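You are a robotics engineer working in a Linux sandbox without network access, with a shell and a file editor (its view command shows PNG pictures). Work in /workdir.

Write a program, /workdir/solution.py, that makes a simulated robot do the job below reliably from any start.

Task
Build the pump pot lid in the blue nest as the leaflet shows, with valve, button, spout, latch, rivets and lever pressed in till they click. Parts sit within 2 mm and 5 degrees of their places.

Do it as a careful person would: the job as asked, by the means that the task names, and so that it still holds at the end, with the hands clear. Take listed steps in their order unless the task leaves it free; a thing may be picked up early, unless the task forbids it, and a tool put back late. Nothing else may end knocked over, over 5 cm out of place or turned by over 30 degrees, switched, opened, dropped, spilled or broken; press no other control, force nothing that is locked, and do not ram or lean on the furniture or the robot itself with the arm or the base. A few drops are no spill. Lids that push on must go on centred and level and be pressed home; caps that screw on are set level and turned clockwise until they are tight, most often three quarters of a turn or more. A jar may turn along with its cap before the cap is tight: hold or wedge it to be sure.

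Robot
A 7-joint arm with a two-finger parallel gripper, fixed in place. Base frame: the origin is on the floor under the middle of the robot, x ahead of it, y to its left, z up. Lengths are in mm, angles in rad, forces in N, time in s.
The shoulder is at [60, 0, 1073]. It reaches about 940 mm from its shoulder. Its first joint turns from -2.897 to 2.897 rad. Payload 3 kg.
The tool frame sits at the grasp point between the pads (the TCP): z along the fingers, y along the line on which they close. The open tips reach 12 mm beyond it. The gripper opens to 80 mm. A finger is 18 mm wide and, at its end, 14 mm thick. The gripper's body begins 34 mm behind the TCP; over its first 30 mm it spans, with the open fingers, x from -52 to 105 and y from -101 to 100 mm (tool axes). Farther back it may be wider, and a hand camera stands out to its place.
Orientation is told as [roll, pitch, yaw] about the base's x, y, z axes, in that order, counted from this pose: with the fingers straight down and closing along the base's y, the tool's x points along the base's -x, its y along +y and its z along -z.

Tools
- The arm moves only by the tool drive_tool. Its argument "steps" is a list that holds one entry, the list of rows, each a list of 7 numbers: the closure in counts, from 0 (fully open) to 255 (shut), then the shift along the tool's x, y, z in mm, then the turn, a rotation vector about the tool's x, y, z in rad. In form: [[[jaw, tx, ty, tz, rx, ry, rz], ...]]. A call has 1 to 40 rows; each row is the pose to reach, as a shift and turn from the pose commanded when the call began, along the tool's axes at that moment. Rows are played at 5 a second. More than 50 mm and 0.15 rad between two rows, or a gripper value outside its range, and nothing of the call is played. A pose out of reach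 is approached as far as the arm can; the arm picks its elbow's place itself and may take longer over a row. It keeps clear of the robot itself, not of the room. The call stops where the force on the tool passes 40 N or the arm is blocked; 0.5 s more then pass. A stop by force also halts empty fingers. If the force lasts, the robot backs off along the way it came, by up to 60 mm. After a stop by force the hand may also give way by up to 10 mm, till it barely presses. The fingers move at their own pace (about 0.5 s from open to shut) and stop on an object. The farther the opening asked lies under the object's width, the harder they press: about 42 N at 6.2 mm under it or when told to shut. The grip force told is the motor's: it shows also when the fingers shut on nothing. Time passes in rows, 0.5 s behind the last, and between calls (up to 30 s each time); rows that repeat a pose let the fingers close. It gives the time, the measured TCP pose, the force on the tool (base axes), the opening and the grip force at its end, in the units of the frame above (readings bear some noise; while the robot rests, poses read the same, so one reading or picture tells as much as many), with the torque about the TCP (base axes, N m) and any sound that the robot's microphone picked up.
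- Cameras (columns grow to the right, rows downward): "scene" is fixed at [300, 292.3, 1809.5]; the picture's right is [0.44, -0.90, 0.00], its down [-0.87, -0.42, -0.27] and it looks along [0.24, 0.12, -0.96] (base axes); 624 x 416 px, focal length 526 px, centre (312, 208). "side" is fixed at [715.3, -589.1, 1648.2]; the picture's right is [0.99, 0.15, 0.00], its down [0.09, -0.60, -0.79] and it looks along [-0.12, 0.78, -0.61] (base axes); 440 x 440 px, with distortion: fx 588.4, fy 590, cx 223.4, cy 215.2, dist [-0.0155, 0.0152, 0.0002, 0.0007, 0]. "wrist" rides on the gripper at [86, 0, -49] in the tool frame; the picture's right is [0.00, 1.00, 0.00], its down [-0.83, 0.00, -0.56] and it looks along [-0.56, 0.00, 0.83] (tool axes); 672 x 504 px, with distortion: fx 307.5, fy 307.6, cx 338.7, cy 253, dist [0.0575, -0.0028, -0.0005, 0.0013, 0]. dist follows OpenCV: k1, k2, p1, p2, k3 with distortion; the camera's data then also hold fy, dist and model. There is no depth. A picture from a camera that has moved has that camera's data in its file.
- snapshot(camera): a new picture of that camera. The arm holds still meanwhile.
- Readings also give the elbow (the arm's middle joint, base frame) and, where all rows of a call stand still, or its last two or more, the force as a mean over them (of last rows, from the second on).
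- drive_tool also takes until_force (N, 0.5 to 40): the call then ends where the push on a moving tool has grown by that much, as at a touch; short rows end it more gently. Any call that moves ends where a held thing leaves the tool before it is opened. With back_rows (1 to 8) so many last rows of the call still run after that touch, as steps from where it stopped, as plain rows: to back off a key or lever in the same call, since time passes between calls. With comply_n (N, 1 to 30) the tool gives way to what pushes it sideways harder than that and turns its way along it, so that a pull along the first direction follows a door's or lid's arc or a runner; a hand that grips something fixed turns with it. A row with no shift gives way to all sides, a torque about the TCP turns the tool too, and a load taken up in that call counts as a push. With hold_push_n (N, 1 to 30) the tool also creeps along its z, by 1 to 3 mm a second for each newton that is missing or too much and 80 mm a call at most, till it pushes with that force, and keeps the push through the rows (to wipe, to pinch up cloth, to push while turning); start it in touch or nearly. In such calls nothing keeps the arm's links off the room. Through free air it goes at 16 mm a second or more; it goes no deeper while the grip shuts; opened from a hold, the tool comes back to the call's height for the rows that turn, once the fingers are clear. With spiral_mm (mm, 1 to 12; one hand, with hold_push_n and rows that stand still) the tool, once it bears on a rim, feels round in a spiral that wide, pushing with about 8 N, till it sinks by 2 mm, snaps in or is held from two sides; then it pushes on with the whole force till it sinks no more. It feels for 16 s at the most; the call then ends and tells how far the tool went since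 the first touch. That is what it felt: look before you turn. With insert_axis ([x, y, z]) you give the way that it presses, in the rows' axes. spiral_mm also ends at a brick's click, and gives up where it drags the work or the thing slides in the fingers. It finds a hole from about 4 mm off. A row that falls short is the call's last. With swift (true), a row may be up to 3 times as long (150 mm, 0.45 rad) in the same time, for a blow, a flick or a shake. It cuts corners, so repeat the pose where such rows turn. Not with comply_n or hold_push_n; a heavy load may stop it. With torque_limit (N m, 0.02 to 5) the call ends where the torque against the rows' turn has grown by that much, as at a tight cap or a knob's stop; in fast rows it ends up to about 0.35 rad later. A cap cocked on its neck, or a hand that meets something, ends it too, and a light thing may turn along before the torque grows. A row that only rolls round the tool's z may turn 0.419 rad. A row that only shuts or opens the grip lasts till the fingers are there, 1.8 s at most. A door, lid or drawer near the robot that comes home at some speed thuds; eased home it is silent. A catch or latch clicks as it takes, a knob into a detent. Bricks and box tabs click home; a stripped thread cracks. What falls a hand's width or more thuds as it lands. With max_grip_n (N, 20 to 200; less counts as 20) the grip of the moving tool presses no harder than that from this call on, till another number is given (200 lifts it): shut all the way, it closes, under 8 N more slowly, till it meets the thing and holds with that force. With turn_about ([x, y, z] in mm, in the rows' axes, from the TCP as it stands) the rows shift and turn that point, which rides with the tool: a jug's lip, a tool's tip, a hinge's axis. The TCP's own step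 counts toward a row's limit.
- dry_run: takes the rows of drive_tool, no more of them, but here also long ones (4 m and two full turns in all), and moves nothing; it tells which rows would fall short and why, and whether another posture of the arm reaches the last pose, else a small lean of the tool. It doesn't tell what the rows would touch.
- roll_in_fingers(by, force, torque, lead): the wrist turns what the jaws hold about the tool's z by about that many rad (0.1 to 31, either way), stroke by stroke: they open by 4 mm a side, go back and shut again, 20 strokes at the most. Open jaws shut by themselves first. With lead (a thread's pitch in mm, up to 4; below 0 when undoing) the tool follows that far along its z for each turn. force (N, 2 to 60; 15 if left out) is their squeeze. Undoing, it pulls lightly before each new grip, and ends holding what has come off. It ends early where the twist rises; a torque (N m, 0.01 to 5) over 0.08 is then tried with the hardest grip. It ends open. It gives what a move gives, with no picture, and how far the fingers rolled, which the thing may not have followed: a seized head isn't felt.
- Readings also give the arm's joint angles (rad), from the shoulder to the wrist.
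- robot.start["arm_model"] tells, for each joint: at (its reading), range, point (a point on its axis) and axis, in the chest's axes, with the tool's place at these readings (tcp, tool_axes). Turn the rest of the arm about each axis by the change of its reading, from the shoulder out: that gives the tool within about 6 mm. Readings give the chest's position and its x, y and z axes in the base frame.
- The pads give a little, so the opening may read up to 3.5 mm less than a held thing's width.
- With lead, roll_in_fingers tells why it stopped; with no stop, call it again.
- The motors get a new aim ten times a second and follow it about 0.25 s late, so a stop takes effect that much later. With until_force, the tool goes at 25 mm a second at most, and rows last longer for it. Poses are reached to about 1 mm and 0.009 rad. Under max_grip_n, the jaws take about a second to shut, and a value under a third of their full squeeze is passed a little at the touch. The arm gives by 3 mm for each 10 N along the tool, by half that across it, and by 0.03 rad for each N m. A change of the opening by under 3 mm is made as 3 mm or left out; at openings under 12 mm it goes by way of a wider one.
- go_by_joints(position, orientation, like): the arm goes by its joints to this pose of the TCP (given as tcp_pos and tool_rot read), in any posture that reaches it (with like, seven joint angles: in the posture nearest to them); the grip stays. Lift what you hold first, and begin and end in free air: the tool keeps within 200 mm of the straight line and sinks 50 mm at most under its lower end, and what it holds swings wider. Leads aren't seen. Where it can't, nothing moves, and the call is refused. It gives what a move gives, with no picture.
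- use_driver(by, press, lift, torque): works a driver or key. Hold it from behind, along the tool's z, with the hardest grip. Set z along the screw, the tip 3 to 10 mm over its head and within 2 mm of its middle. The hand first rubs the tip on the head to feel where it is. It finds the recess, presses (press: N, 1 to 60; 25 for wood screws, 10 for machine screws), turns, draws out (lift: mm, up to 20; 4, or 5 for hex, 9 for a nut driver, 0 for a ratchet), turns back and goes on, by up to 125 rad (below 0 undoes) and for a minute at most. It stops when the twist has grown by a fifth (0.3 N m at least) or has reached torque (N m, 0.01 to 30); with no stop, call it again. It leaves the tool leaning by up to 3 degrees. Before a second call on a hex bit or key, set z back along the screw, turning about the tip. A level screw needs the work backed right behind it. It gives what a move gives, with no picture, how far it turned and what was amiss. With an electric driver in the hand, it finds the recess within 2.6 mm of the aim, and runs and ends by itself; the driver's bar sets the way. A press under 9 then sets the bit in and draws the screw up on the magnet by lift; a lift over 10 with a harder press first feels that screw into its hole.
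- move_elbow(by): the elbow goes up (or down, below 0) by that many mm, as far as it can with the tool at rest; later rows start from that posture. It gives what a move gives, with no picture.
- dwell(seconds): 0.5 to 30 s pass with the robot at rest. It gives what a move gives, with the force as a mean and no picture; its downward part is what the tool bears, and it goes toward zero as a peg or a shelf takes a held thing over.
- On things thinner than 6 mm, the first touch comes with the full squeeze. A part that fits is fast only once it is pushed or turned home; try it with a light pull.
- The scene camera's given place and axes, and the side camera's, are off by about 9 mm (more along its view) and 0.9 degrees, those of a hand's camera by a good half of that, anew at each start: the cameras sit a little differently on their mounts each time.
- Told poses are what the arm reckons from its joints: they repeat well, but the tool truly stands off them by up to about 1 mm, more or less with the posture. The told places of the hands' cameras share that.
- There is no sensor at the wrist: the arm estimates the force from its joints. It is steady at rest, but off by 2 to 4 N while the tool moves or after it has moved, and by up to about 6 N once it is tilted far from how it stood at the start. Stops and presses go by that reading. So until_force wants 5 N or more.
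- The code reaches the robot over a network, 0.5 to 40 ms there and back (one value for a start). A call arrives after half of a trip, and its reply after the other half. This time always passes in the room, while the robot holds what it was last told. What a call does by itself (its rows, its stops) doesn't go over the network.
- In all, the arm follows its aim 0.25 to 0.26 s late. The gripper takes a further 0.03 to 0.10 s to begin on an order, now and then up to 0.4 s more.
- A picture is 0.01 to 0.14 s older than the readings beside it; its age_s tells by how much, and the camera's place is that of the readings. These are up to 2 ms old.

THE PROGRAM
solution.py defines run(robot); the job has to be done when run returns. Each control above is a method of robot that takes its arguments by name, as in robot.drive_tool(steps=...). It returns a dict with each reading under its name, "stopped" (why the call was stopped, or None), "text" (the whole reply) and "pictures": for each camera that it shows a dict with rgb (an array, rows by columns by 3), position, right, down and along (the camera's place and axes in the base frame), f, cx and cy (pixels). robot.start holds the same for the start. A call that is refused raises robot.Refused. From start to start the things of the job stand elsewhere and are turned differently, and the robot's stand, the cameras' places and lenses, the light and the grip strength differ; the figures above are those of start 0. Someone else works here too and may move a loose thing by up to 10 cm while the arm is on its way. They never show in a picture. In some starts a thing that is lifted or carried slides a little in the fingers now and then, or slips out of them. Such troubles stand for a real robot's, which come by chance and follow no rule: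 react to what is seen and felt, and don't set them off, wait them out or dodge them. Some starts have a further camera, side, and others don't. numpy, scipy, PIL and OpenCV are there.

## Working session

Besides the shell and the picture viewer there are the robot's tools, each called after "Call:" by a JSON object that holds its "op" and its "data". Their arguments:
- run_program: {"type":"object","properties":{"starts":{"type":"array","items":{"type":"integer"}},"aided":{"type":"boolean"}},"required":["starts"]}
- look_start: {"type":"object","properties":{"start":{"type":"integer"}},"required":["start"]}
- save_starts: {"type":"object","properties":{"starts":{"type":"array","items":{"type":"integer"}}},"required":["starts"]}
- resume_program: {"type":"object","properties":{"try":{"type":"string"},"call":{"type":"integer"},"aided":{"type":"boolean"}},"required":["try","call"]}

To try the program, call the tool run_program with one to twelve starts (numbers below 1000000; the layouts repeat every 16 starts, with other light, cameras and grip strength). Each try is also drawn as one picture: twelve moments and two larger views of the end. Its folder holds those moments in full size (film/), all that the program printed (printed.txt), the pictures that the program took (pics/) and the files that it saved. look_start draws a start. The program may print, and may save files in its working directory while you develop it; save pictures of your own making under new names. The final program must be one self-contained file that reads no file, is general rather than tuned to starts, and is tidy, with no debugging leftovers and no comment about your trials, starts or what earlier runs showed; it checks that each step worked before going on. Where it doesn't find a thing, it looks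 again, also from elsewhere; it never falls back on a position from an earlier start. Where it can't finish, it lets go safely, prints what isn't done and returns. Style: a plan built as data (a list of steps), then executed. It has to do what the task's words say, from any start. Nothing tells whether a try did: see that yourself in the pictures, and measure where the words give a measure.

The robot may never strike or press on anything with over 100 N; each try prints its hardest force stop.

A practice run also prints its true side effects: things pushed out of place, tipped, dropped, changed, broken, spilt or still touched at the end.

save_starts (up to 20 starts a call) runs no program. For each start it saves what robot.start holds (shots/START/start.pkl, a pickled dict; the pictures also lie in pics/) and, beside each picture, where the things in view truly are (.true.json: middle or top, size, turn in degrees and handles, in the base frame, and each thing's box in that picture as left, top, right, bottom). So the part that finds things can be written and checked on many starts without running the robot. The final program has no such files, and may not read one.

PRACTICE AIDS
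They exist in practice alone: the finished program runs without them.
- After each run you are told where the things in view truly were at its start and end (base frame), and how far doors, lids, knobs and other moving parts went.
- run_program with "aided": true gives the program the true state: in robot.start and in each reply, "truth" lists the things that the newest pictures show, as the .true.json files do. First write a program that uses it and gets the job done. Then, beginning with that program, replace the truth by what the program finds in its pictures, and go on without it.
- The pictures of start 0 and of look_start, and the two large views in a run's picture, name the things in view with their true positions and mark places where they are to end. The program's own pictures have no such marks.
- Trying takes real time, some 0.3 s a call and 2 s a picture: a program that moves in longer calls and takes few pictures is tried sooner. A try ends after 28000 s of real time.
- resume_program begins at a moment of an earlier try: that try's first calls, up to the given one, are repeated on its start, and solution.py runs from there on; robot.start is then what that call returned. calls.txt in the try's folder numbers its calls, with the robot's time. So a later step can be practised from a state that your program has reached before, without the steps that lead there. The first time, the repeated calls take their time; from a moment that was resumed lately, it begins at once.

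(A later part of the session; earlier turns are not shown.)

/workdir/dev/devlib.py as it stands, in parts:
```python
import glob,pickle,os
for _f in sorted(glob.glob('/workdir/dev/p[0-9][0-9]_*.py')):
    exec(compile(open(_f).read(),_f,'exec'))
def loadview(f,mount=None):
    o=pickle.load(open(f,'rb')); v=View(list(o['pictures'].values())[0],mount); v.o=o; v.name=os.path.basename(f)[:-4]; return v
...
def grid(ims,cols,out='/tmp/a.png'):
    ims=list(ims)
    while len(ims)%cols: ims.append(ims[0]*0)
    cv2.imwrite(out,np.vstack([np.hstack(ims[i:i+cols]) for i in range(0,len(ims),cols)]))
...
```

Call:
{"op": "run_program", "data": {"starts": [0,1,2,3,4,5,6,7], "aided": true}}

```text
start 0: the program ran to its end; ended at 53 s after 59 calls; force stops 0; side effects: none; picture: runs/006_start0/film.png
truly, at the start (base frame, mm): black lid housing middle [328.0, 730.0, 779.0], turned 166.0 degrees; large steel spring middle [359.0, 443.0, 766.0], turned 1.0 degrees; white pump bellows middle [409.0, 328.0, 770.0], turned -140.0 degrees; blue lid cover middle [718.0, 424.0, 764.0], turned -154.0 degrees; green air valve middle [600.0, 281.0, 781.0], turned -45.0 degrees; grey pump button middle [491.0, 241.0, 764.0], turned -140.0 degrees; chrome spout middle [552.0, 319.0, 761.0], turned -25.0 degrees; red thumb latch middle [763.0, 143.0, 757.0], turned -166.0 degrees; white push rivet middle [469.0, 562.0, 756.0], turned 108.0 degrees; white push rivet middle [640.0, 120.0, 756.0], turned 111.0 degrees; white push rivet middle [655.0, 303.0, 756.0], turned 32.0 degrees; yellow lock lever middle [630.0, 249.0, 783.0], turned -45.0 degrees
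truly, at the end (base frame, mm): black lid housing middle [328.0, 730.0, 779.0], turned 166.0 degrees; large steel spring middle [359.0, 443.0, 766.0], turned 1.0 degrees; white pump bellows middle [409.0, 328.0, 770.0], turned -140.0 degrees; blue lid cover middle [718.0, 424.0, 764.0], turned -154.0 degrees; green air valve middle [600.0, 281.0, 781.0], turned -45.0 degrees; grey pump button middle [491.0, 241.0, 764.0], turned -140.0 degrees; chrome spout middle [552.0, 319.0, 761.0], turned -25.0 degrees; red thumb latch middle [763.0, 143.0, 757.0], turned -166.0 degrees; white push rivet middle [469.0, 562.0, 756.0], turned 108.0 degrees; white push rivet middle [640.0, 120.0, 756.0], turned 111.0 degrees; white push rivet middle [655.0, 303.0, 756.0], turned 32.0 degrees; yellow lock lever middle [630.0, 249.0, 783.0], turned -45.0 degrees; white plug middle [96.0, 836.0, 757.0], turned -136.0 degrees; marker pen middle [435.0, 944.0, 759.0], turned -25.0 degrees; blue plug middle [64.0, 804.0, 757.0], turned -136.0 degrees; yellow plug middle [32.0, 772.0, 757.0], turned -136.0 degrees
t 52.8 heard

start 1: the program ran to its end; ended at 51 s after 56 calls; force stops 0; side effects: none; picture: runs/006_start1/film.png
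truly, at the start (base frame, mm): black lid housing middle [279.0, 816.0, 779.0], turned -59.0 degrees; large steel spring middle [191.0, 631.0, 766.0], turned 67.0 degrees; white pump bellows middle [247.0, 589.0, 770.0], turned -42.0 degrees; blue lid cover middle [674.0, 504.0, 764.0], turned 137.0 degrees; green air valve middle [494.0, 458.0, 781.0], turned -45.0 degrees; grey pump button middle [507.0, 582.0, 764.0], turned -148.0 degrees; chrome spout middle [486.0, 303.0, 761.0], turned -91.0 degrees; red thumb latch middle [512.0, 330.0, 757.0], turned 50.0 degrees; white push rivet middle [611.0, 289.0, 756.0], turned -45.0 degrees; white push rivet middle [503.0, 501.0, 756.0], turned -103.0 degrees; white push rivet middle [532.0, 654.0, 756.0], turned -89.0 degrees; yellow lock lever middle [524.0, 426.0, 783.0], turned -45.0 degrees
truly, at the end (base frame, mm): black lid housing middle [279.0, 816.0, 779.0], turned -59.0 degrees; large steel spring middle [191.0, 631.0, 766.0], turned 67.0 degrees; white pump bellows middle [247.0, 589.0, 770.0], turned -42.0 degrees; blue lid cover middle [674.0, 504.0, 764.0], turned 137.0 degrees; green air valve middle [494.0, 458.0, 781.0], turned -45.0 degrees; grey pump button middle [507.0, 582.0, 764.0], turned -148.0 degrees; chrome spout middle [486.0, 303.0, 761.0], turned -91.0 degrees; red thumb latch middle [512.0, 330.0, 757.0], turned 50.0 degrees; white push rivet middle [611.0, 289.0, 756.0], turned -45.0 degrees; white push rivet middle [503.0, 501.0, 756.0], turned -103.0 degrees; white push rivet middle [532.0, 654.0, 756.0], turned -89.0 degrees; yellow lock lever middle [524.0, 426.0, 783.0], turned -45.0 degrees; marker pen middle [329.0, 1121.0, 759.0], turned -25.0 degrees; white plug middle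 [-10.0, 1012.0, 757.0], turned -136.0 degrees; blue plug middle [-42.0, 981.0, 757.0], turned -136.0 degrees; yellow plug middle [-74.0, 949.0, 757.0], turned -136.0 degrees
no view sur
t 50.9 heard

start 2: the program ran to its end; ended at 65 s after 65 calls; force stops 0; side effects: none; picture: runs/006_start2/film.png
truly, at the start (base frame, mm): black lid housing middle [377.0, 789.0, 779.0], turned 79.0 degrees; large steel spring middle [331.0, 533.0, 766.0], turned -112.0 degrees; white pump bellows middle [303.0, 635.0, 770.0], turned 33.0 degrees; blue lid cover middle [763.0, 395.0, 764.0], turned -29.0 degrees; green air valve middle [600.0, 352.0, 781.0], turned -45.0 degrees; grey pump button middle [684.0, 477.0, 764.0], turned 61.0 degrees; chrome spout middle [541.0, 435.0, 769.0], turned -75.0 degrees; red thumb latch middle [540.0, 528.0, 767.0], turned -166.0 degrees; white push rivet middle [776.0, 245.0, 756.0], turned -180.0 degrees; white push rivet middle [636.0, 381.0, 756.0], turned 6.0 degrees; white push rivet middle [357.0, 457.0, 756.0], turned 62.0 degrees; yellow lock lever middle [630.0, 320.0, 783.0], turned -45.0 degrees
truly, at the end (base frame, mm): black lid housing middle [377.0, 789.0, 779.0], turned 79.0 degrees; large steel spring middle [331.0, 533.0, 766.0], turned -112.0 degrees; white pump bellows middle [303.0, 635.0, 770.0], turned 33.0 degrees; blue lid cover middle [763.0, 395.0, 764.0], turned -29.0 degrees; green air valve middle [600.0, 352.0, 781.0], turned -45.0 degrees; grey pump button middle [684.0, 477.0, 764.0], turned 61.0 degrees; chrome spout middle [541.0, 435.0, 769.0], turned -75.0 degrees; red thumb latch middle [540.0, 528.0, 767.0], turned -166.0 degrees; white push rivet middle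 [776.0, 245.0, 756.0], turned -180.0 degrees; white push rivet middle [636.0, 381.0, 756.0], turned 6.0 degrees; white push rivet middle [357.0, 457.0, 756.0], turned 62.0 degrees; yellow lock lever middle [630.0, 320.0, 783.0], turned -45.0 degrees; marker pen middle [435.0, 1015.0, 759.0], turned -25.0 degrees; white plug middle [96.0, 906.0, 757.0], turned -136.0 degrees; blue plug middle [64.0, 875.0, 757.0], turned -136.0 degrees; box of latches middle [587.0, 1047.0, 835.0], turned -40.0 degrees
t 64.6 heard

start 3: the program ran to its end; ended at 56 s after 59 calls; force stops 0; side effects: none; picture: runs/006_start3/film.png
truly, at the start (base frame, mm): black lid housing middle [166.0, 661.0, 779.0], turned -127.0 degrees; large steel spring middle [360.0, 322.0, 766.0], turned 113.0 degrees; white pump bellows middle [402.0, 591.0, 770.0], turned 76.0 degrees; blue lid cover middle [737.0, 249.0, 764.0], turned -54.0 degrees; green air valve middle [529.0, 281.0, 781.0], turned -45.0 degrees; grey pump button middle [438.0, 680.0, 764.0], turned 51.0 degrees; chrome spout middle [683.0, 369.0, 761.0], turned 41.0 degrees; red thumb latch middle [485.0, 321.0, 757.0], turned 99.0 degrees; white push rivet middle [426.0, 257.0, 756.0], turned -27.0 degrees; white push rivet middle [562.0, 313.0, 756.0], turned -57.0 degrees; white push rivet middle [417.0, 349.0, 756.0], turned 110.0 degrees; yellow lock lever middle [559.0, 249.0, 783.0], turned -45.0 degrees
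truly, at the end (base frame, mm): black lid housing middle [166.0, 661.0, 779.0], turned -127.0 degrees; large steel spring middle [360.0, 322.0, 766.0], turned 113.0 degrees; white pump bellows middle [402.0, 591.0, 770.0], turned 76.0 degrees; blue lid cover middle [737.0, 249.0, 764.0], turned -54.0 degrees; green air valve middle [529.0, 281.0, 781.0], turned -45.0 degrees; grey pump button middle [438.0, 680.0, 764.0], turned 51.0 degrees; chrome spout middle [683.0, 369.0, 761.0], turned 41.0 degrees; red thumb latch middle [485.0, 321.0, 757.0], turned 99.0 degrees; white push rivet middle [426.0, 257.0, 756.0], turned -27.0 degrees; white push rivet middle [562.0, 313.0, 756.0], turned -57.0 degrees; white push rivet middle [417.0, 349.0, 756.0], turned 110.0 degrees; yellow lock lever middle [559.0, 249.0, 783.0], turned -45.0 degrees; blue plug middle [-6.0, 804.0, 757.0], turned -136.0 degrees; yellow plug middle [-38.0, 772.0, 757.0], turned -136.0 degrees; white plug middle [25.0, 836.0, 757.0], turned -136.0 degrees; red plug middle [-70.0, 740.0, 757.0], turned -136.0 degrees
t 56.3 heard

start 4: the program ran to its end; ended at 58 s after 62 calls; force stops 0; side effects: none; picture: runs/006_start4/film.png
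truly, at the start (base frame, mm): black lid housing middle [412.0, 657.0, 779.0], turned -43.0 degrees; large steel spring middle [181.0, 550.0, 766.0], turned -27.0 degrees; white pump bellows middle [297.0, 501.0, 770.0], turned -67.0 degrees; blue lid cover middle [686.0, 383.0, 764.0], turned 4.0 degrees; green air valve middle [529.0, 282.0, 781.0], turned -45.0 degrees; grey pump button middle [271.0, 592.0, 764.0], turned 134.0 degrees; chrome spout middle [352.0, 337.0, 761.0], turned 33.0 degrees; red thumb latch middle [619.0, 257.0, 757.0], turned 23.0 degrees; white push rivet middle [595.0, 539.0, 756.0], turned -1.0 degrees; white push rivet middle [405.0, 456.0, 764.0], turned -139.0 degrees; white push rivet middle [672.0, 190.0, 756.0], turned -37.0 degrees; yellow lock lever middle [559.0, 250.0, 783.0], turned -45.0 degrees
truly, at the end (base frame, mm): black lid housing middle [412.0, 657.0, 779.0], turned -43.0 degrees; large steel spring middle [181.0, 550.0, 766.0], turned -27.0 degrees; white pump bellows middle [297.0, 501.0, 770.0], turned -67.0 degrees; blue lid cover middle [686.0, 383.0, 764.0], turned 4.0 degrees; green air valve middle [529.0, 282.0, 781.0], turned -45.0 degrees; grey pump button middle [271.0, 592.0, 764.0], turned 134.0 degrees; chrome spout middle [352.0, 337.0, 761.0], turned 33.0 degrees; red thumb latch middle [619.0, 257.0, 757.0], turned 23.0 degrees; white push rivet middle [595.0, 539.0, 756.0], turned -1.0 degrees; white push rivet middle [405.0, 456.0, 764.0], turned -139.0 degrees; white push rivet middle [672.0, 190.0, 756.0], turned -37.0 degrees; yellow lock lever middle [559.0, 250.0, 783.0], turned -45.0 degrees; red plug middle [-70.0, 740.0, 757.0], turned -136.0 degrees; yellow plug middle [-39.0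, 772.0, 757.0], turned -136.0 degrees; blue plug middle [-7.0, 804.0, 757.0], turned -136.0 degrees; white plug middle [25.0, 836.0, 757.0], turned -136.0 degrees
t 58.4 heard

start 5: the program ran to its end; ended at 56 s after 59 calls; force stops 0; side effects: none; picture: runs/006_start5/film.png
truly, at the start (base frame, mm): black lid housing middle [313.0, 623.0, 779.0], turned 45.0 degrees; large steel spring middle [160.0, 668.0, 766.0], turned 106.0 degrees; white pump bellows middle [254.0, 766.0, 770.0], turned 103.0 degrees; blue lid cover middle [718.0, 382.0, 764.0], turned 114.0 degrees; green air valve middle [564.0, 317.0, 781.0], turned -45.0 degrees; grey pump button middle [468.0, 613.0, 764.0], turned 117.0 degrees; chrome spout middle [366.0, 420.0, 761.0], turned 133.0 degrees; red thumb latch middle [557.0, 174.0, 757.0], turned -64.0 degrees; white push rivet middle [632.0, 603.0, 756.0], turned -47.0 degrees; white push rivet middle [643.0, 114.0, 756.0], turned 63.0 degrees; white push rivet middle [746.0, 222.0, 756.0], turned 122.0 degrees; yellow lock lever middle [594.0, 285.0, 783.0], turned -45.0 degrees
truly, at the end (base frame, mm): black lid housing middle [313.0, 623.0, 779.0], turned 45.0 degrees; large steel spring middle [160.0, 668.0, 766.0], turned 106.0 degrees; white pump bellows middle [254.0, 766.0, 770.0], turned 103.0 degrees; blue lid cover middle [718.0, 382.0, 764.0], turned 114.0 degrees; green air valve middle [564.0, 317.0, 781.0], turned -45.0 degrees; grey pump button middle [468.0, 613.0, 764.0], turned 117.0 degrees; chrome spout middle [366.0, 420.0, 761.0], turned 133.0 degrees; red thumb latch middle [557.0, 174.0, 757.0], turned -64.0 degrees; white push rivet middle [632.0, 603.0, 756.0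], turned -47.0 degrees; white push rivet middle [643.0, 114.0, 756.0], turned 63.0 degrees; white push rivet middle [746.0, 222.0, 756.0], turned 122.0 degrees; yellow lock lever middle [594.0, 285.0, 783.0], turned -45.0 degrees; white plug middle [60.0, 871.0, 757.0], turned -136.0 degrees; blue plug middle [29.0, 839.0, 757.0], turned -136.0 degrees; yellow plug middle [-3.0, 807.0, 757.0], turned -136.0 degrees; red plug middle [-35.0, 776.0, 757.0], turned -136.0 degrees
t 56.1 heard

start 6: the program ran to its end; ended at 53 s after 59 calls; force stops 0; side effects: none; picture: runs/006_start6/film.png
truly, at the start (base frame, mm): black lid housing middle [283.0, 602.0, 779.0], turned -146.0 degrees; large steel spring middle [184.0, 549.0, 766.0], turned 58.0 degrees; white pump bellows middle [274.0, 434.0, 770.0], turned -119.0 degrees; blue lid cover middle [635.0, 377.0, 764.0], turned -44.0 degrees; green air valve middle [493.0, 317.0, 781.0], turned -45.0 degrees; grey pump button middle [144.0, 672.0, 764.0], turned 82.0 degrees; chrome spout middle [391.0, 312.0, 761.0], turned -50.0 degrees; red thumb latch middle [496.0, 399.0, 757.0], turned 74.0 degrees; white push rivet middle [452.0, 623.0, 756.0], turned 75.0 degrees; white push rivet middle [568.0, 500.0, 756.0], turned -171.0 degrees; white push rivet middle [629.0, 168.0, 756.0], turned -134.0 degrees; yellow lock lever middle [524.0, 285.0, 783.0], turned -45.0 degrees
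truly, at the end (base frame, mm): black lid housing middle [283.0, 602.0, 779.0], turned -146.0 degrees; large steel spring middle [184.0, 549.0, 766.0], turned 58.0 degrees; white pump bellows middle [274.0, 434.0, 770.0], turned -119.0 degrees; blue lid cover middle [635.0, 377.0, 764.0], turned -44.0 degrees; green air valve middle [493.0, 317.0, 781.0], turned -45.0 degrees; grey pump button middle [144.0, 672.0, 764.0], turned 82.0 degrees; chrome spout middle [391.0, 312.0, 761.0], turned -50.0 degrees; red thumb latch middle [496.0, 399.0, 757.0], turned 74.0 degrees; white push rivet middle [452.0, 623.0, 756.0], turned 75.0 degrees; white push rivet middle [568.0, 500.0, 756.0], turned -171.0 degrees; white push rivet middle [629.0, 168.0, 756.0], turned -134.0 degrees; yellow lock lever middle [524.0, 285.0, 783.0], turned -45.0 degrees; blue plug middle [-42.0, 839.0, 757.0], turned -136.0 degrees; yellow plug middle [-74.0, 807.0, 757.0], turned -136.0 degrees; white plug middle [-10.0, 871.0, 757.0], turned -136.0 degrees; red plug middle [-106.0, 776.0, 757.0], turned -136.0 degrees
t 53.1 heard

start 7: the program ran to its end; ended at 60 s after 62 calls; force stops 0; side effects: none; picture: runs/006_start7/film.png
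truly, at the start (base frame, mm): black lid housing middle [253.0, 699.0, 779.0], turned 116.0 degrees; large steel spring middle [398.0, 653.0, 766.0], turned -32.0 degrees; white pump bellows middle [465.0, 572.0, 770.0], turned 22.0 degrees; blue lid cover middle [578.0, 418.0, 764.0], turned -176.0 degrees; green air valve middle [423.0, 317.0, 781.0], turned -45.0 degrees; grey pump button middle [307.0, 308.0, 764.0], turned -43.0 degrees; chrome spout middle [373.0, 233.0, 761.0], turned -102.0 degrees; red thumb latch middle [534.0, 125.0, 757.0], turned -48.0 degrees; white push rivet middle [393.0, 544.0, 764.0], turned 24.0 degrees; white push rivet middle [284.0, 531.0, 756.0], turned -42.0 degrees; white push rivet middle [362.0, 318.0, 756.0], turned -66.0 degrees; yellow lock lever middle [453.0, 285.0, 783.0], turned -45.0 degrees
truly, at the end (base frame, mm): black lid housing middle [253.0, 699.0, 779.0], turned 116.0 degrees; large steel spring middle [398.0, 653.0, 766.0], turned -32.0 degrees; white pump bellows middle [465.0, 572.0, 770.0], turned 22.0 degrees; blue lid cover middle [578.0, 418.0, 764.0], turned -176.0 degrees; green air valve middle [423.0, 317.0, 781.0], turned -45.0 degrees; grey pump button middle [307.0, 308.0, 764.0], turned -43.0 degrees; chrome spout middle [373.0, 233.0, 761.0], turned -102.0 degrees; red thumb latch middle [534.0, 125.0, 757.0], turned -48.0 degrees; white push rivet middle [393.0, 544.0, 764.0], turned 24.0 degrees; white push rivet middle [284.0, 531.0, 756.0], turned -42.0 degrees; white push rivet middle [362.0, 318.0, 756.0], turned -66.0 degrees; yellow lock lever middle [453.0, 285.0, 783.0], turned -45.0 degrees; marker pen middle [258.0, 979.0, 759.0], turned -25.0 degrees; leaflet middle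 [585.0, 696.0, 883.0], turned -44.0 degrees; box of latches middle [410.0, 1011.0, 835.0], turned -40.0 degrees; box of rivets middle [414.0, 1008.0, 780.0], turned -49.0 degrees
t 60.4 heard
```

```bash
ls /workdir/runs
```

```text
002_start2
003_start0
004_start7
005_start0
006_start0
006_start1
006_start2
006_start3
006_start4
006_start5
006_start6
006_start7
```

Call:
{"op": "run_program", "data": {"starts": [8,9,10,11,12,13,14,15], "aided": true}}

```text
start 8: the program ran to its end; ended at 59 s after 62 calls; force stops 0; side effects: none; picture: runs/007_start8/film.png
truly, at the start (base frame, mm): black lid housing middle [260.0, 722.0, 779.0], turned 114.0 degrees; large steel spring middle [246.0, 526.0, 766.0], turned -98.0 degrees; white pump bellows middle [149.0, 554.0, 770.0], turned 20.0 degrees; blue lid cover middle [578.0, 449.0, 764.0], turned 73.0 degrees; green air valve middle [458.0, 352.0, 781.0], turned -45.0 degrees; grey pump button middle [118.0, 653.0, 764.0], turned 77.0 degrees; chrome spout middle [273.0, 435.0, 761.0], turned 110.0 degrees; red thumb latch middle [424.0, 253.0, 757.0], turned 65.0 degrees; white push rivet middle [589.0, 179.0, 756.0], turned 53.0 degrees; white push rivet middle [324.0, 523.0, 764.0], turned 16.0 degrees; white push rivet middle [650.0, 260.0, 756.0], turned 53.0 degrees; yellow lock lever middle [488.0, 320.0, 783.0], turned -45.0 degrees
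truly, at the end (base frame, mm): black lid housing middle [260.0, 722.0, 779.0], turned 114.0 degrees; large steel spring middle [246.0, 526.0, 766.0], turned -98.0 degrees; white pump bellows middle [149.0, 554.0, 770.0], turned 20.0 degrees; blue lid cover middle [578.0, 449.0, 764.0], turned 73.0 degrees; green air valve middle [458.0, 352.0, 781.0], turned -45.0 degrees; grey pump button middle [118.0, 653.0, 764.0], turned 77.0 degrees; chrome spout middle [273.0, 435.0, 761.0], turned 110.0 degrees; red thumb latch middle [424.0, 253.0, 757.0], turned 65.0 degrees; white push rivet middle [589.0, 179.0, 756.0], turned 53.0 degrees; white push rivet middle [324.0, 523.0, 764.0], turned 16.0 degrees; white push rivet middle [650.0, 260.0, 756.0], turned 53.0 degrees; yellow lock lever middle [488.0, 320.0, 783.0], turned -45.0 degrees; blue plug middle [-77.0, 875.0, 757.0], turned -136.0 degrees; marker pen middle [293.0, 1015.0, 759.0], turned -25.0 degrees
t 58.9 heard

start 9: the program ran to its end; ended at 62 s after 62 calls; force stops 0; side effects: none; picture: runs/007_start9/film.png
truly, at the start (base frame, mm): black lid housing middle [225.0, 744.0, 779.0], turned -161.0 degrees; large steel spring middle [73.0, 667.0, 766.0], turned -62.0 degrees; white pump bellows middle [404.0, 688.0, 770.0], turned -102.0 degrees; blue lid cover middle [671.0, 353.0, 764.0], turned 80.0 degrees; green air valve middle [458.0, 352.0, 781.0], turned -45.0 degrees; grey pump button middle [591.0, 454.0, 764.0], turned -90.0 degrees; chrome spout middle [291.0, 399.0, 761.0], turned -113.0 degrees; red thumb latch middle [331.0, 532.0, 765.0], turned -110.0 degrees; white push rivet middle [503.0, 474.0, 756.0], turned -49.0 degrees; white push rivet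 middle [194.0, 503.0, 756.0], turned 76.0 degrees; white push rivet middle [417.0, 219.0, 756.0], turned 85.0 degrees; yellow lock lever middle [488.0, 320.0, 783.0], turned -45.0 degrees
truly, at the end (base frame, mm): black lid housing middle [225.0, 744.0, 779.0], turned -161.0 degrees; large steel spring middle [73.0, 667.0, 766.0], turned -62.0 degrees; white pump bellows middle [404.0, 688.0, 770.0], turned -102.0 degrees; blue lid cover middle [671.0, 353.0, 764.0], turned 80.0 degrees; green air valve middle [458.0, 352.0, 781.0], turned -45.0 degrees; grey pump button middle [591.0, 454.0, 764.0], turned -90.0 degrees; chrome spout middle [291.0, 399.0, 761.0], turned -113.0 degrees; red thumb latch middle [331.0, 532.0, 765.0], turned -110.0 degrees; white push rivet middle [503.0, 474.0, 756.0], turned -49.0 degrees; white push rivet middle [194.0, 503.0, 756.0], turned 76.0 degrees; white push rivet middle [417.0, 219.0, 756.0], turned 85.0 degrees; yellow lock lever middle [488.0, 320.0, 783.0], turned -45.0 degrees; yellow plug middle [-109.0, 843.0, 757.0], turned -136.0 degrees; red plug middle [-141.0, 811.0, 757.0], turned -136.0 degrees; blue plug middle [-77.0, 875.0, 757.0], turned -136.0 degrees; white plug middle [-45.0, 906.0, 757.0], turned -136.0 degrees
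t 62.4 heard

start 10: the program ran to its end; ended at 54 s after 59 calls; force stops 0; side effects: none; picture: runs/007_start10/film.png
truly, at the start (base frame, mm): black lid housing middle [352.0, 730.0, 779.0], turned 44.0 degrees; large steel spring middle [144.0, 706.0, 766.0], turned -78.0 degrees; white pump bellows middle [311.0, 608.0, 770.0], turned -117.0 degrees; blue lid cover middle [597.0, 479.0, 764.0], turned -58.0 degrees; green air valve middle [564.0, 387.0, 781.0], turned -45.0 degrees; grey pump button middle [605.0, 630.0, 764.0], turned 144.0 degrees; chrome spout middle [714.0, 377.0, 761.0], turned -54.0 degrees; red thumb latch middle [672.0, 561.0, 757.0], turned -91.0 degrees; white push rivet middle [456.0, 624.0, 756.0], turned -1.0 degrees; white push rivet middle [450.0, 335.0, 756.0], turned -171.0 degrees; white push rivet middle [679.0, 622.0, 756.0], turned -175.0 degrees; yellow lock lever middle [595.0, 355.0, 783.0], turned -45.0 degrees
truly, at the end (base frame, mm): black lid housing middle [352.0, 730.0, 779.0], turned 44.0 degrees; large steel spring middle [144.0, 706.0, 766.0], turned -78.0 degrees; white pump bellows middle [311.0, 608.0, 770.0], turned -117.0 degrees; blue lid cover middle [597.0, 479.0, 764.0], turned -58.0 degrees; green air valve middle [564.0, 387.0, 781.0], turned -45.0 degrees; grey pump button middle [605.0, 630.0, 764.0], turned 144.0 degrees; chrome spout middle [714.0, 377.0, 761.0], turned -54.0 degrees; red thumb latch middle [672.0, 561.0, 757.0], turned -91.0 degrees; white push rivet middle [456.0, 624.0, 756.0], turned -1.0 degrees; white push rivet middle [450.0, 335.0, 756.0], turned -171.0 degrees; white push rivet middle [679.0, 622.0, 756.0], turned -175.0 degrees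; yellow lock lever middle [595.0, 355.0, 783.0], turned -45.0 degrees; red plug middle [-35.0, 846.0, 757.0], turned -136.0 degrees; yellow plug middle [-3.0, 878.0, 757.0], turned -136.0 degrees; blue plug middle [29.0, 910.0, 757.0], turned -136.0 degrees; white plug middle [61.0, 942.0, 757.0], turned -136.0 degrees
t 53.5 heard

start 11: the program ran to its end; ended at 51 s after 59 calls; force stops 0; side effects: none; picture: runs/007_start11/film.png
truly, at the start (base frame, mm): black lid housing middle [154.0, 774.0, 779.0], turned -15.0 degrees; large steel spring middle [368.0, 737.0, 766.0], turned -105.0 degrees; white pump bellows middle [278.0, 630.0, 770.0], turned -28.0 degrees; blue lid cover middle [693.0, 403.0, 764.0], turned -73.0 degrees; green air valve middle [494.0, 387.0, 781.0], turned -45.0 degrees; grey pump button middle [311.0, 458.0, 764.0], turned 105.0 degrees; chrome spout middle [544.0, 442.0, 761.0], turned 76.0 degrees; red thumb latch middle [549.0, 553.0, 757.0], turned -3.0 degrees; white push rivet middle [593.0, 361.0, 756.0], turned 98.0 degrees; white push rivet middle [450.0, 270.0, 756.0], turned -88.0 degrees; white push rivet middle [508.0, 516.0, 756.0], turned -171.0 degrees; yellow lock lever middle [524.0, 355.0, 783.0], turned -45.0 degrees
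truly, at the end (base frame, mm): black lid housing middle [154.0, 774.0, 779.0], turned -15.0 degrees; large steel spring middle [368.0, 737.0, 766.0], turned -105.0 degrees; white pump bellows middle [278.0, 630.0, 770.0], turned -28.0 degrees; blue lid cover middle [693.0, 403.0, 764.0], turned -73.0 degrees; green air valve middle [494.0, 387.0, 781.0], turned -45.0 degrees; grey pump button middle [311.0, 458.0, 764.0], turned 105.0 degrees; chrome spout middle [544.0, 442.0, 761.0], turned 76.0 degrees; red thumb latch middle [549.0, 553.0, 757.0], turned -3.0 degrees; white push rivet middle [593.0, 361.0, 756.0], turned 98.0 degrees; white push rivet middle [450.0, 270.0, 756.0], turned -88.0 degrees; white push rivet middle [508.0, 516.0, 756.0], turned -171.0 degrees; yellow lock lever middle [524.0, 355.0, 783.0], turned -45.0 degrees; blue plug middle [-42.0, 910.0, 757.0], turned -136.0 degrees; white plug middle [-10.0, 942.0, 757.0], turned -136.0 degrees; yellow plug middle [-74.0, 878.0, 757.0], turned -136.0 degrees; red plug middle [-105.0, 846.0, 757.0], turned -136.0 degrees
t 51.0 heard

start 12: the program ran to its end; ended at 55 s after 59 calls; force stops 0; side effects: none; picture: runs/007_start12/film.png
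truly, at the start (base frame, mm): black lid housing middle [485.0, 678.0, 779.0], turned 102.0 degrees; large steel spring middle [416.0, 461.0, 766.0], turned 70.0 degrees; white pump bellows middle [191.0, 650.0, 770.0], turned 174.0 degrees; blue lid cover middle [717.0, 484.0, 764.0], turned 66.0 degrees; green air valve middle [599.0, 352.0, 781.0], turned -45.0 degrees; grey pump button middle [316.0, 544.0, 764.0], turned -119.0 degrees; chrome spout middle [482.0, 335.0, 761.0], turned 112.0 degrees; red thumb latch middle [813.0, 337.0, 757.0], turned -60.0 degrees; white push rivet middle [501.0, 398.0, 756.0], turned -135.0 degrees; white push rivet middle [573.0, 429.0, 756.0], turned -78.0 degrees; white push rivet middle [631.0, 375.0, 756.0], turned -155.0 degrees; yellow lock lever middle [630.0, 320.0, 783.0], turned -45.0 degrees
truly, at the end (base frame, mm): black lid housing middle [485.0, 678.0, 779.0], turned 102.0 degrees; large steel spring middle [416.0, 461.0, 766.0], turned 70.0 degrees; white pump bellows middle [191.0, 650.0, 770.0], turned 174.0 degrees; blue lid cover middle [717.0, 484.0, 764.0], turned 66.0 degrees; green air valve middle [599.0, 352.0, 781.0], turned -45.0 degrees; grey pump button middle [316.0, 544.0, 764.0], turned -119.0 degrees; chrome spout middle [482.0, 335.0, 761.0], turned 112.0 degrees; red thumb latch middle [813.0, 337.0, 757.0], turned -60.0 degrees; white push rivet middle [501.0, 398.0, 756.0], turned -135.0 degrees; white push rivet middle [573.0, 429.0, 756.0], turned -78.0 degrees; white push rivet middle [631.0, 375.0, 756.0], turned -155.0 degrees; yellow lock lever middle [630.0, 320.0, 783.0], turned -45.0 degrees; red plug middle [0.0, 811.0, 757.0], turned -136.0 degrees; yellow plug middle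 [32.0, 843.0, 757.0], turned -136.0 degrees; blue plug middle [64.0, 875.0, 757.0], turned -136.0 degrees; white plug middle [96.0, 906.0, 757.0], turned -136.0 degrees
t 54.6 heard

start 13: the program ran to its end; ended at 59 s after 62 calls; force stops 0; side effects: none; picture: runs/007_start13/film.png
truly, at the start (base frame, mm): black lid housing middle [765.0, 230.0, 779.0], turned -95.0 degrees; large steel spring middle [510.0, -26.0, 766.0], turned 106.0 degrees; white pump bellows middle [574.0, 218.0, 770.0], turned 155.0 degrees; blue lid cover middle [741.0, -84.0, 764.0], turned 149.0 degrees; green air valve middle [623.0, -75.0, 781.0], turned -90.0 degrees; grey pump button middle [823.0, 86.0, 764.0], turned 66.0 degrees; chrome spout middle [701.0, 89.0, 771.0], turned 82.0 degrees; red thumb latch middle [649.0, -303.0, 757.0], turned -7.0 degrees; white push rivet middle [551.0, -120.0, 756.0], turned 94.0 degrees; white push rivet middle [675.0, -249.0, 756.0], turned -10.0 degrees; white push rivet middle [838.0, -42.0, 756.0], turned 85.0 degrees; yellow lock lever middle [622.0, -119.0, 783.0], turned -90.0 degrees
truly, at the end (base frame, mm): black lid housing middle [765.0, 230.0, 779.0], turned -95.0 degrees; large steel spring middle [510.0, -26.0, 766.0], turned 106.0 degrees; white pump bellows middle [574.0, 218.0, 770.0], turned 155.0 degrees; blue lid cover middle [741.0, -84.0, 764.0], turned 149.0 degrees; green air valve middle [623.0, -75.0, 781.0], turned -90.0 degrees; grey pump button middle [823.0, 86.0, 764.0], turned 66.0 degrees; chrome spout middle [701.0, 89.0, 771.0], turned 82.0 degrees; red thumb latch middle [649.0, -303.0, 757.0], turned -7.0 degrees; white push rivet middle [551.0, -120.0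, 756.0], turned 94.0 degrees; white push rivet middle [675.0, -249.0, 756.0], turned -10.0 degrees; white push rivet middle [838.0, -42.0, 756.0], turned 85.0 degrees; yellow lock lever middle [622.0, -119.0, 783.0], turned -90.0 degrees; leaflet middle [999.0, 99.0, 883.0], turned -97.0 degrees; marker pen middle [975.0, 510.0, 759.0], turned -70.0 degrees; box of latches middle [1105.0, 425.0, 835.0], turned -85.0 degrees; box of rivets middle [1105.0, 420.0, 780.0], turned -94.0 degrees
t 59.2 heard

start 14: the program ran to its end; ended at 59 s after 59 calls; force stops 0; side effects: none; picture: runs/007_start14/film.png
truly, at the start (base frame, mm): black lid housing middle [206.0, 796.0, 779.0], turned -167.0 degrees; large steel spring middle [400.0, 436.0, 766.0], turned 35.0 degrees; white pump bellows middle [532.0, 733.0, 770.0], turned -115.0 degrees; blue lid cover middle [783.0, 481.0, 764.0], turned -44.0 degrees; green air valve middle [529.0, 423.0, 781.0], turned -45.0 degrees; grey pump button middle [370.0, 719.0, 764.0], turned -2.0 degrees; chrome spout middle [672.0, 345.0, 761.0], turned -106.0 degrees; red thumb latch middle [601.0, 573.0, 757.0], turned -87.0 degrees; white push rivet middle [639.0, 395.0, 756.0], turned 75.0 degrees; white push rivet middle [413.0, 599.0, 764.0], turned -127.0 degrees; white push rivet middle [608.0, 667.0, 756.0], turned -143.0 degrees; yellow lock lever middle [559.0, 391.0, 783.0], turned -45.0 degrees
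truly, at the end (base frame, mm): black lid housing middle [206.0, 796.0, 779.0], turned -167.0 degrees; large steel spring middle [400.0, 436.0, 766.0], turned 35.0 degrees; white pump bellows middle [532.0, 733.0, 770.0], turned -115.0 degrees; blue lid cover middle [783.0, 481.0, 764.0], turned -44.0 degrees; green air valve middle [529.0, 423.0, 781.0], turned -45.0 degrees; grey pump button middle [370.0, 719.0, 764.0], turned -2.0 degrees; chrome spout middle [672.0, 345.0, 761.0], turned -106.0 degrees; red thumb latch middle [601.0, 573.0, 757.0], turned -87.0 degrees; white push rivet middle [639.0, 395.0, 756.0], turned 75.0 degrees; white push rivet middle [413.0, 599.0, 764.0], turned -127.0 degrees; white push rivet middle [608.0, 667.0, 756.0], turned -143.0 degrees; yellow lock lever middle [559.0, 391.0, 783.0], turned -45.0 degrees; blue plug middle [-6.0, 945.0, 757.0], turned -136.0 degrees; white plug middle [25.0, 977.0, 757.0], turned -136.0 degrees; yellow plug middle [-38.0, 913.0, 757.0], turned -136.0 degrees; red plug middle [-70.0, 882.0, 757.0], turned -136.0 degrees
no view sur
t 59.3 heard

start 15: the program ran to its end; ended at 61 s after 62 calls; force stops 0; side effects: none; picture: runs/007_start15/film.png
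truly, at the start (base frame, mm): black lid housing middle [120.0, 760.0, 779.0], turned 84.0 degrees; large steel spring middle [391.0, 587.0, 766.0], turned 40.0 degrees; white pump bellows middle [258.0, 547.0, 770.0], turned 137.0 degrees; blue lid cover middle [668.0, 302.0, 764.0], turned 93.0 degrees; green air valve middle [494.0, 317.0, 781.0], turned -45.0 degrees; grey pump button middle [387.0, 334.0, 764.0], turned -121.0 degrees; chrome spout middle [443.0, 244.0, 761.0], turned 136.0 degrees; red thumb latch middle [603.0, 405.0, 757.0], turned 113.0 degrees; white push rivet middle [323.0, 566.0, 756.0], turned -73.0 degrees; white push rivet middle [453.0, 416.0, 759.0], turned -7.0 degrees; white push rivet middle [545.0, 486.0, 756.0], turned -54.0 degrees; yellow lock lever middle [524.0, 285.0, 783.0], turned -45.0 degrees
truly, at the end (base frame, mm): black lid housing middle [120.0, 760.0, 779.0], turned 84.0 degrees; large steel spring middle [391.0, 587.0, 766.0], turned 40.0 degrees; white pump bellows middle [258.0, 547.0, 770.0], turned 137.0 degrees; blue lid cover middle [668.0, 302.0, 764.0], turned 93.0 degrees; green air valve middle [494.0, 317.0, 781.0], turned -45.0 degrees; grey pump button middle [387.0, 334.0, 764.0], turned -121.0 degrees; chrome spout middle [443.0, 244.0, 761.0], turned 136.0 degrees; red thumb latch middle [603.0, 405.0, 757.0], turned 113.0 degrees; white push rivet middle [323.0, 566.0, 756.0], turned -73.0 degrees; white push rivet middle [453.0, 416.0, 759.0], turned -7.0 degrees; white push rivet middle [545.0, 486.0, 756.0], turned -54.0 degrees; yellow lock lever middle [524.0, 285.0, 783.0], turned -45.0 degrees; white plug middle [-10.0, 871.0, 757.0], turned -136.0 degrees; blue plug middle [-42.0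, 839.0, 757.0], turned -136.0 degrees; yellow plug middle [-74.0, 807.0, 757.0], turned -136.0 degrees; red plug middle [-105.0, 776.0, 757.0], turned -136.0 degrees
t 60.9 heard
```

```bash
cd /workdir/dev; ls ../runs/006_start2; cat > /tmp/x.py <<'E'
import sys; sys.path.insert(0,'/workdir/dev')
from devlib import *
fs=sorted(glob.glob('/workdir/runs/006_start2/snap*.pkl'))
ims=[]
for f in fs[1:]:
    v=loadview(f)
    if 'scene' in f: continue
    im=np.ascontiguousarray((255*(v.rgb/255)**.8).astype(np.uint8)[::-1,::-1,::-1]); im=cv2.resize(im,None,fx=.6,fy=.6,interpolation=cv2.INTER_AREA); cv2.putText(im,v.name,(3,13),0,.45,(0,255,255),1); ims.append(im)
grid(ims,5)
E
python /tmp/x.py
```

```text
calls.txt
film
film.png
pics
printed.txt
snap000first.pkl
snap001sur.pkl
snap002cal.pkl
snap003cal.pkl
snap004sur.pkl
snap005cal.pkl
snap006cal.pkl
snap007sur.pkl
snap008scene.pkl
snap009sur.pkl
snap010rack.pkl
snap011rivet.pkl
snap012cover.pkl
snap013rivet.pkl
snap014button.pkl
snap015spout.pkl
snap016spout.pkl
snap017latch.pkl
snap018latch.pkl
snap019rivet.pkl
snap020spring.pkl
snap021bellows.pkl
snap022housing.pkl
solution.py
truth.pkl
```

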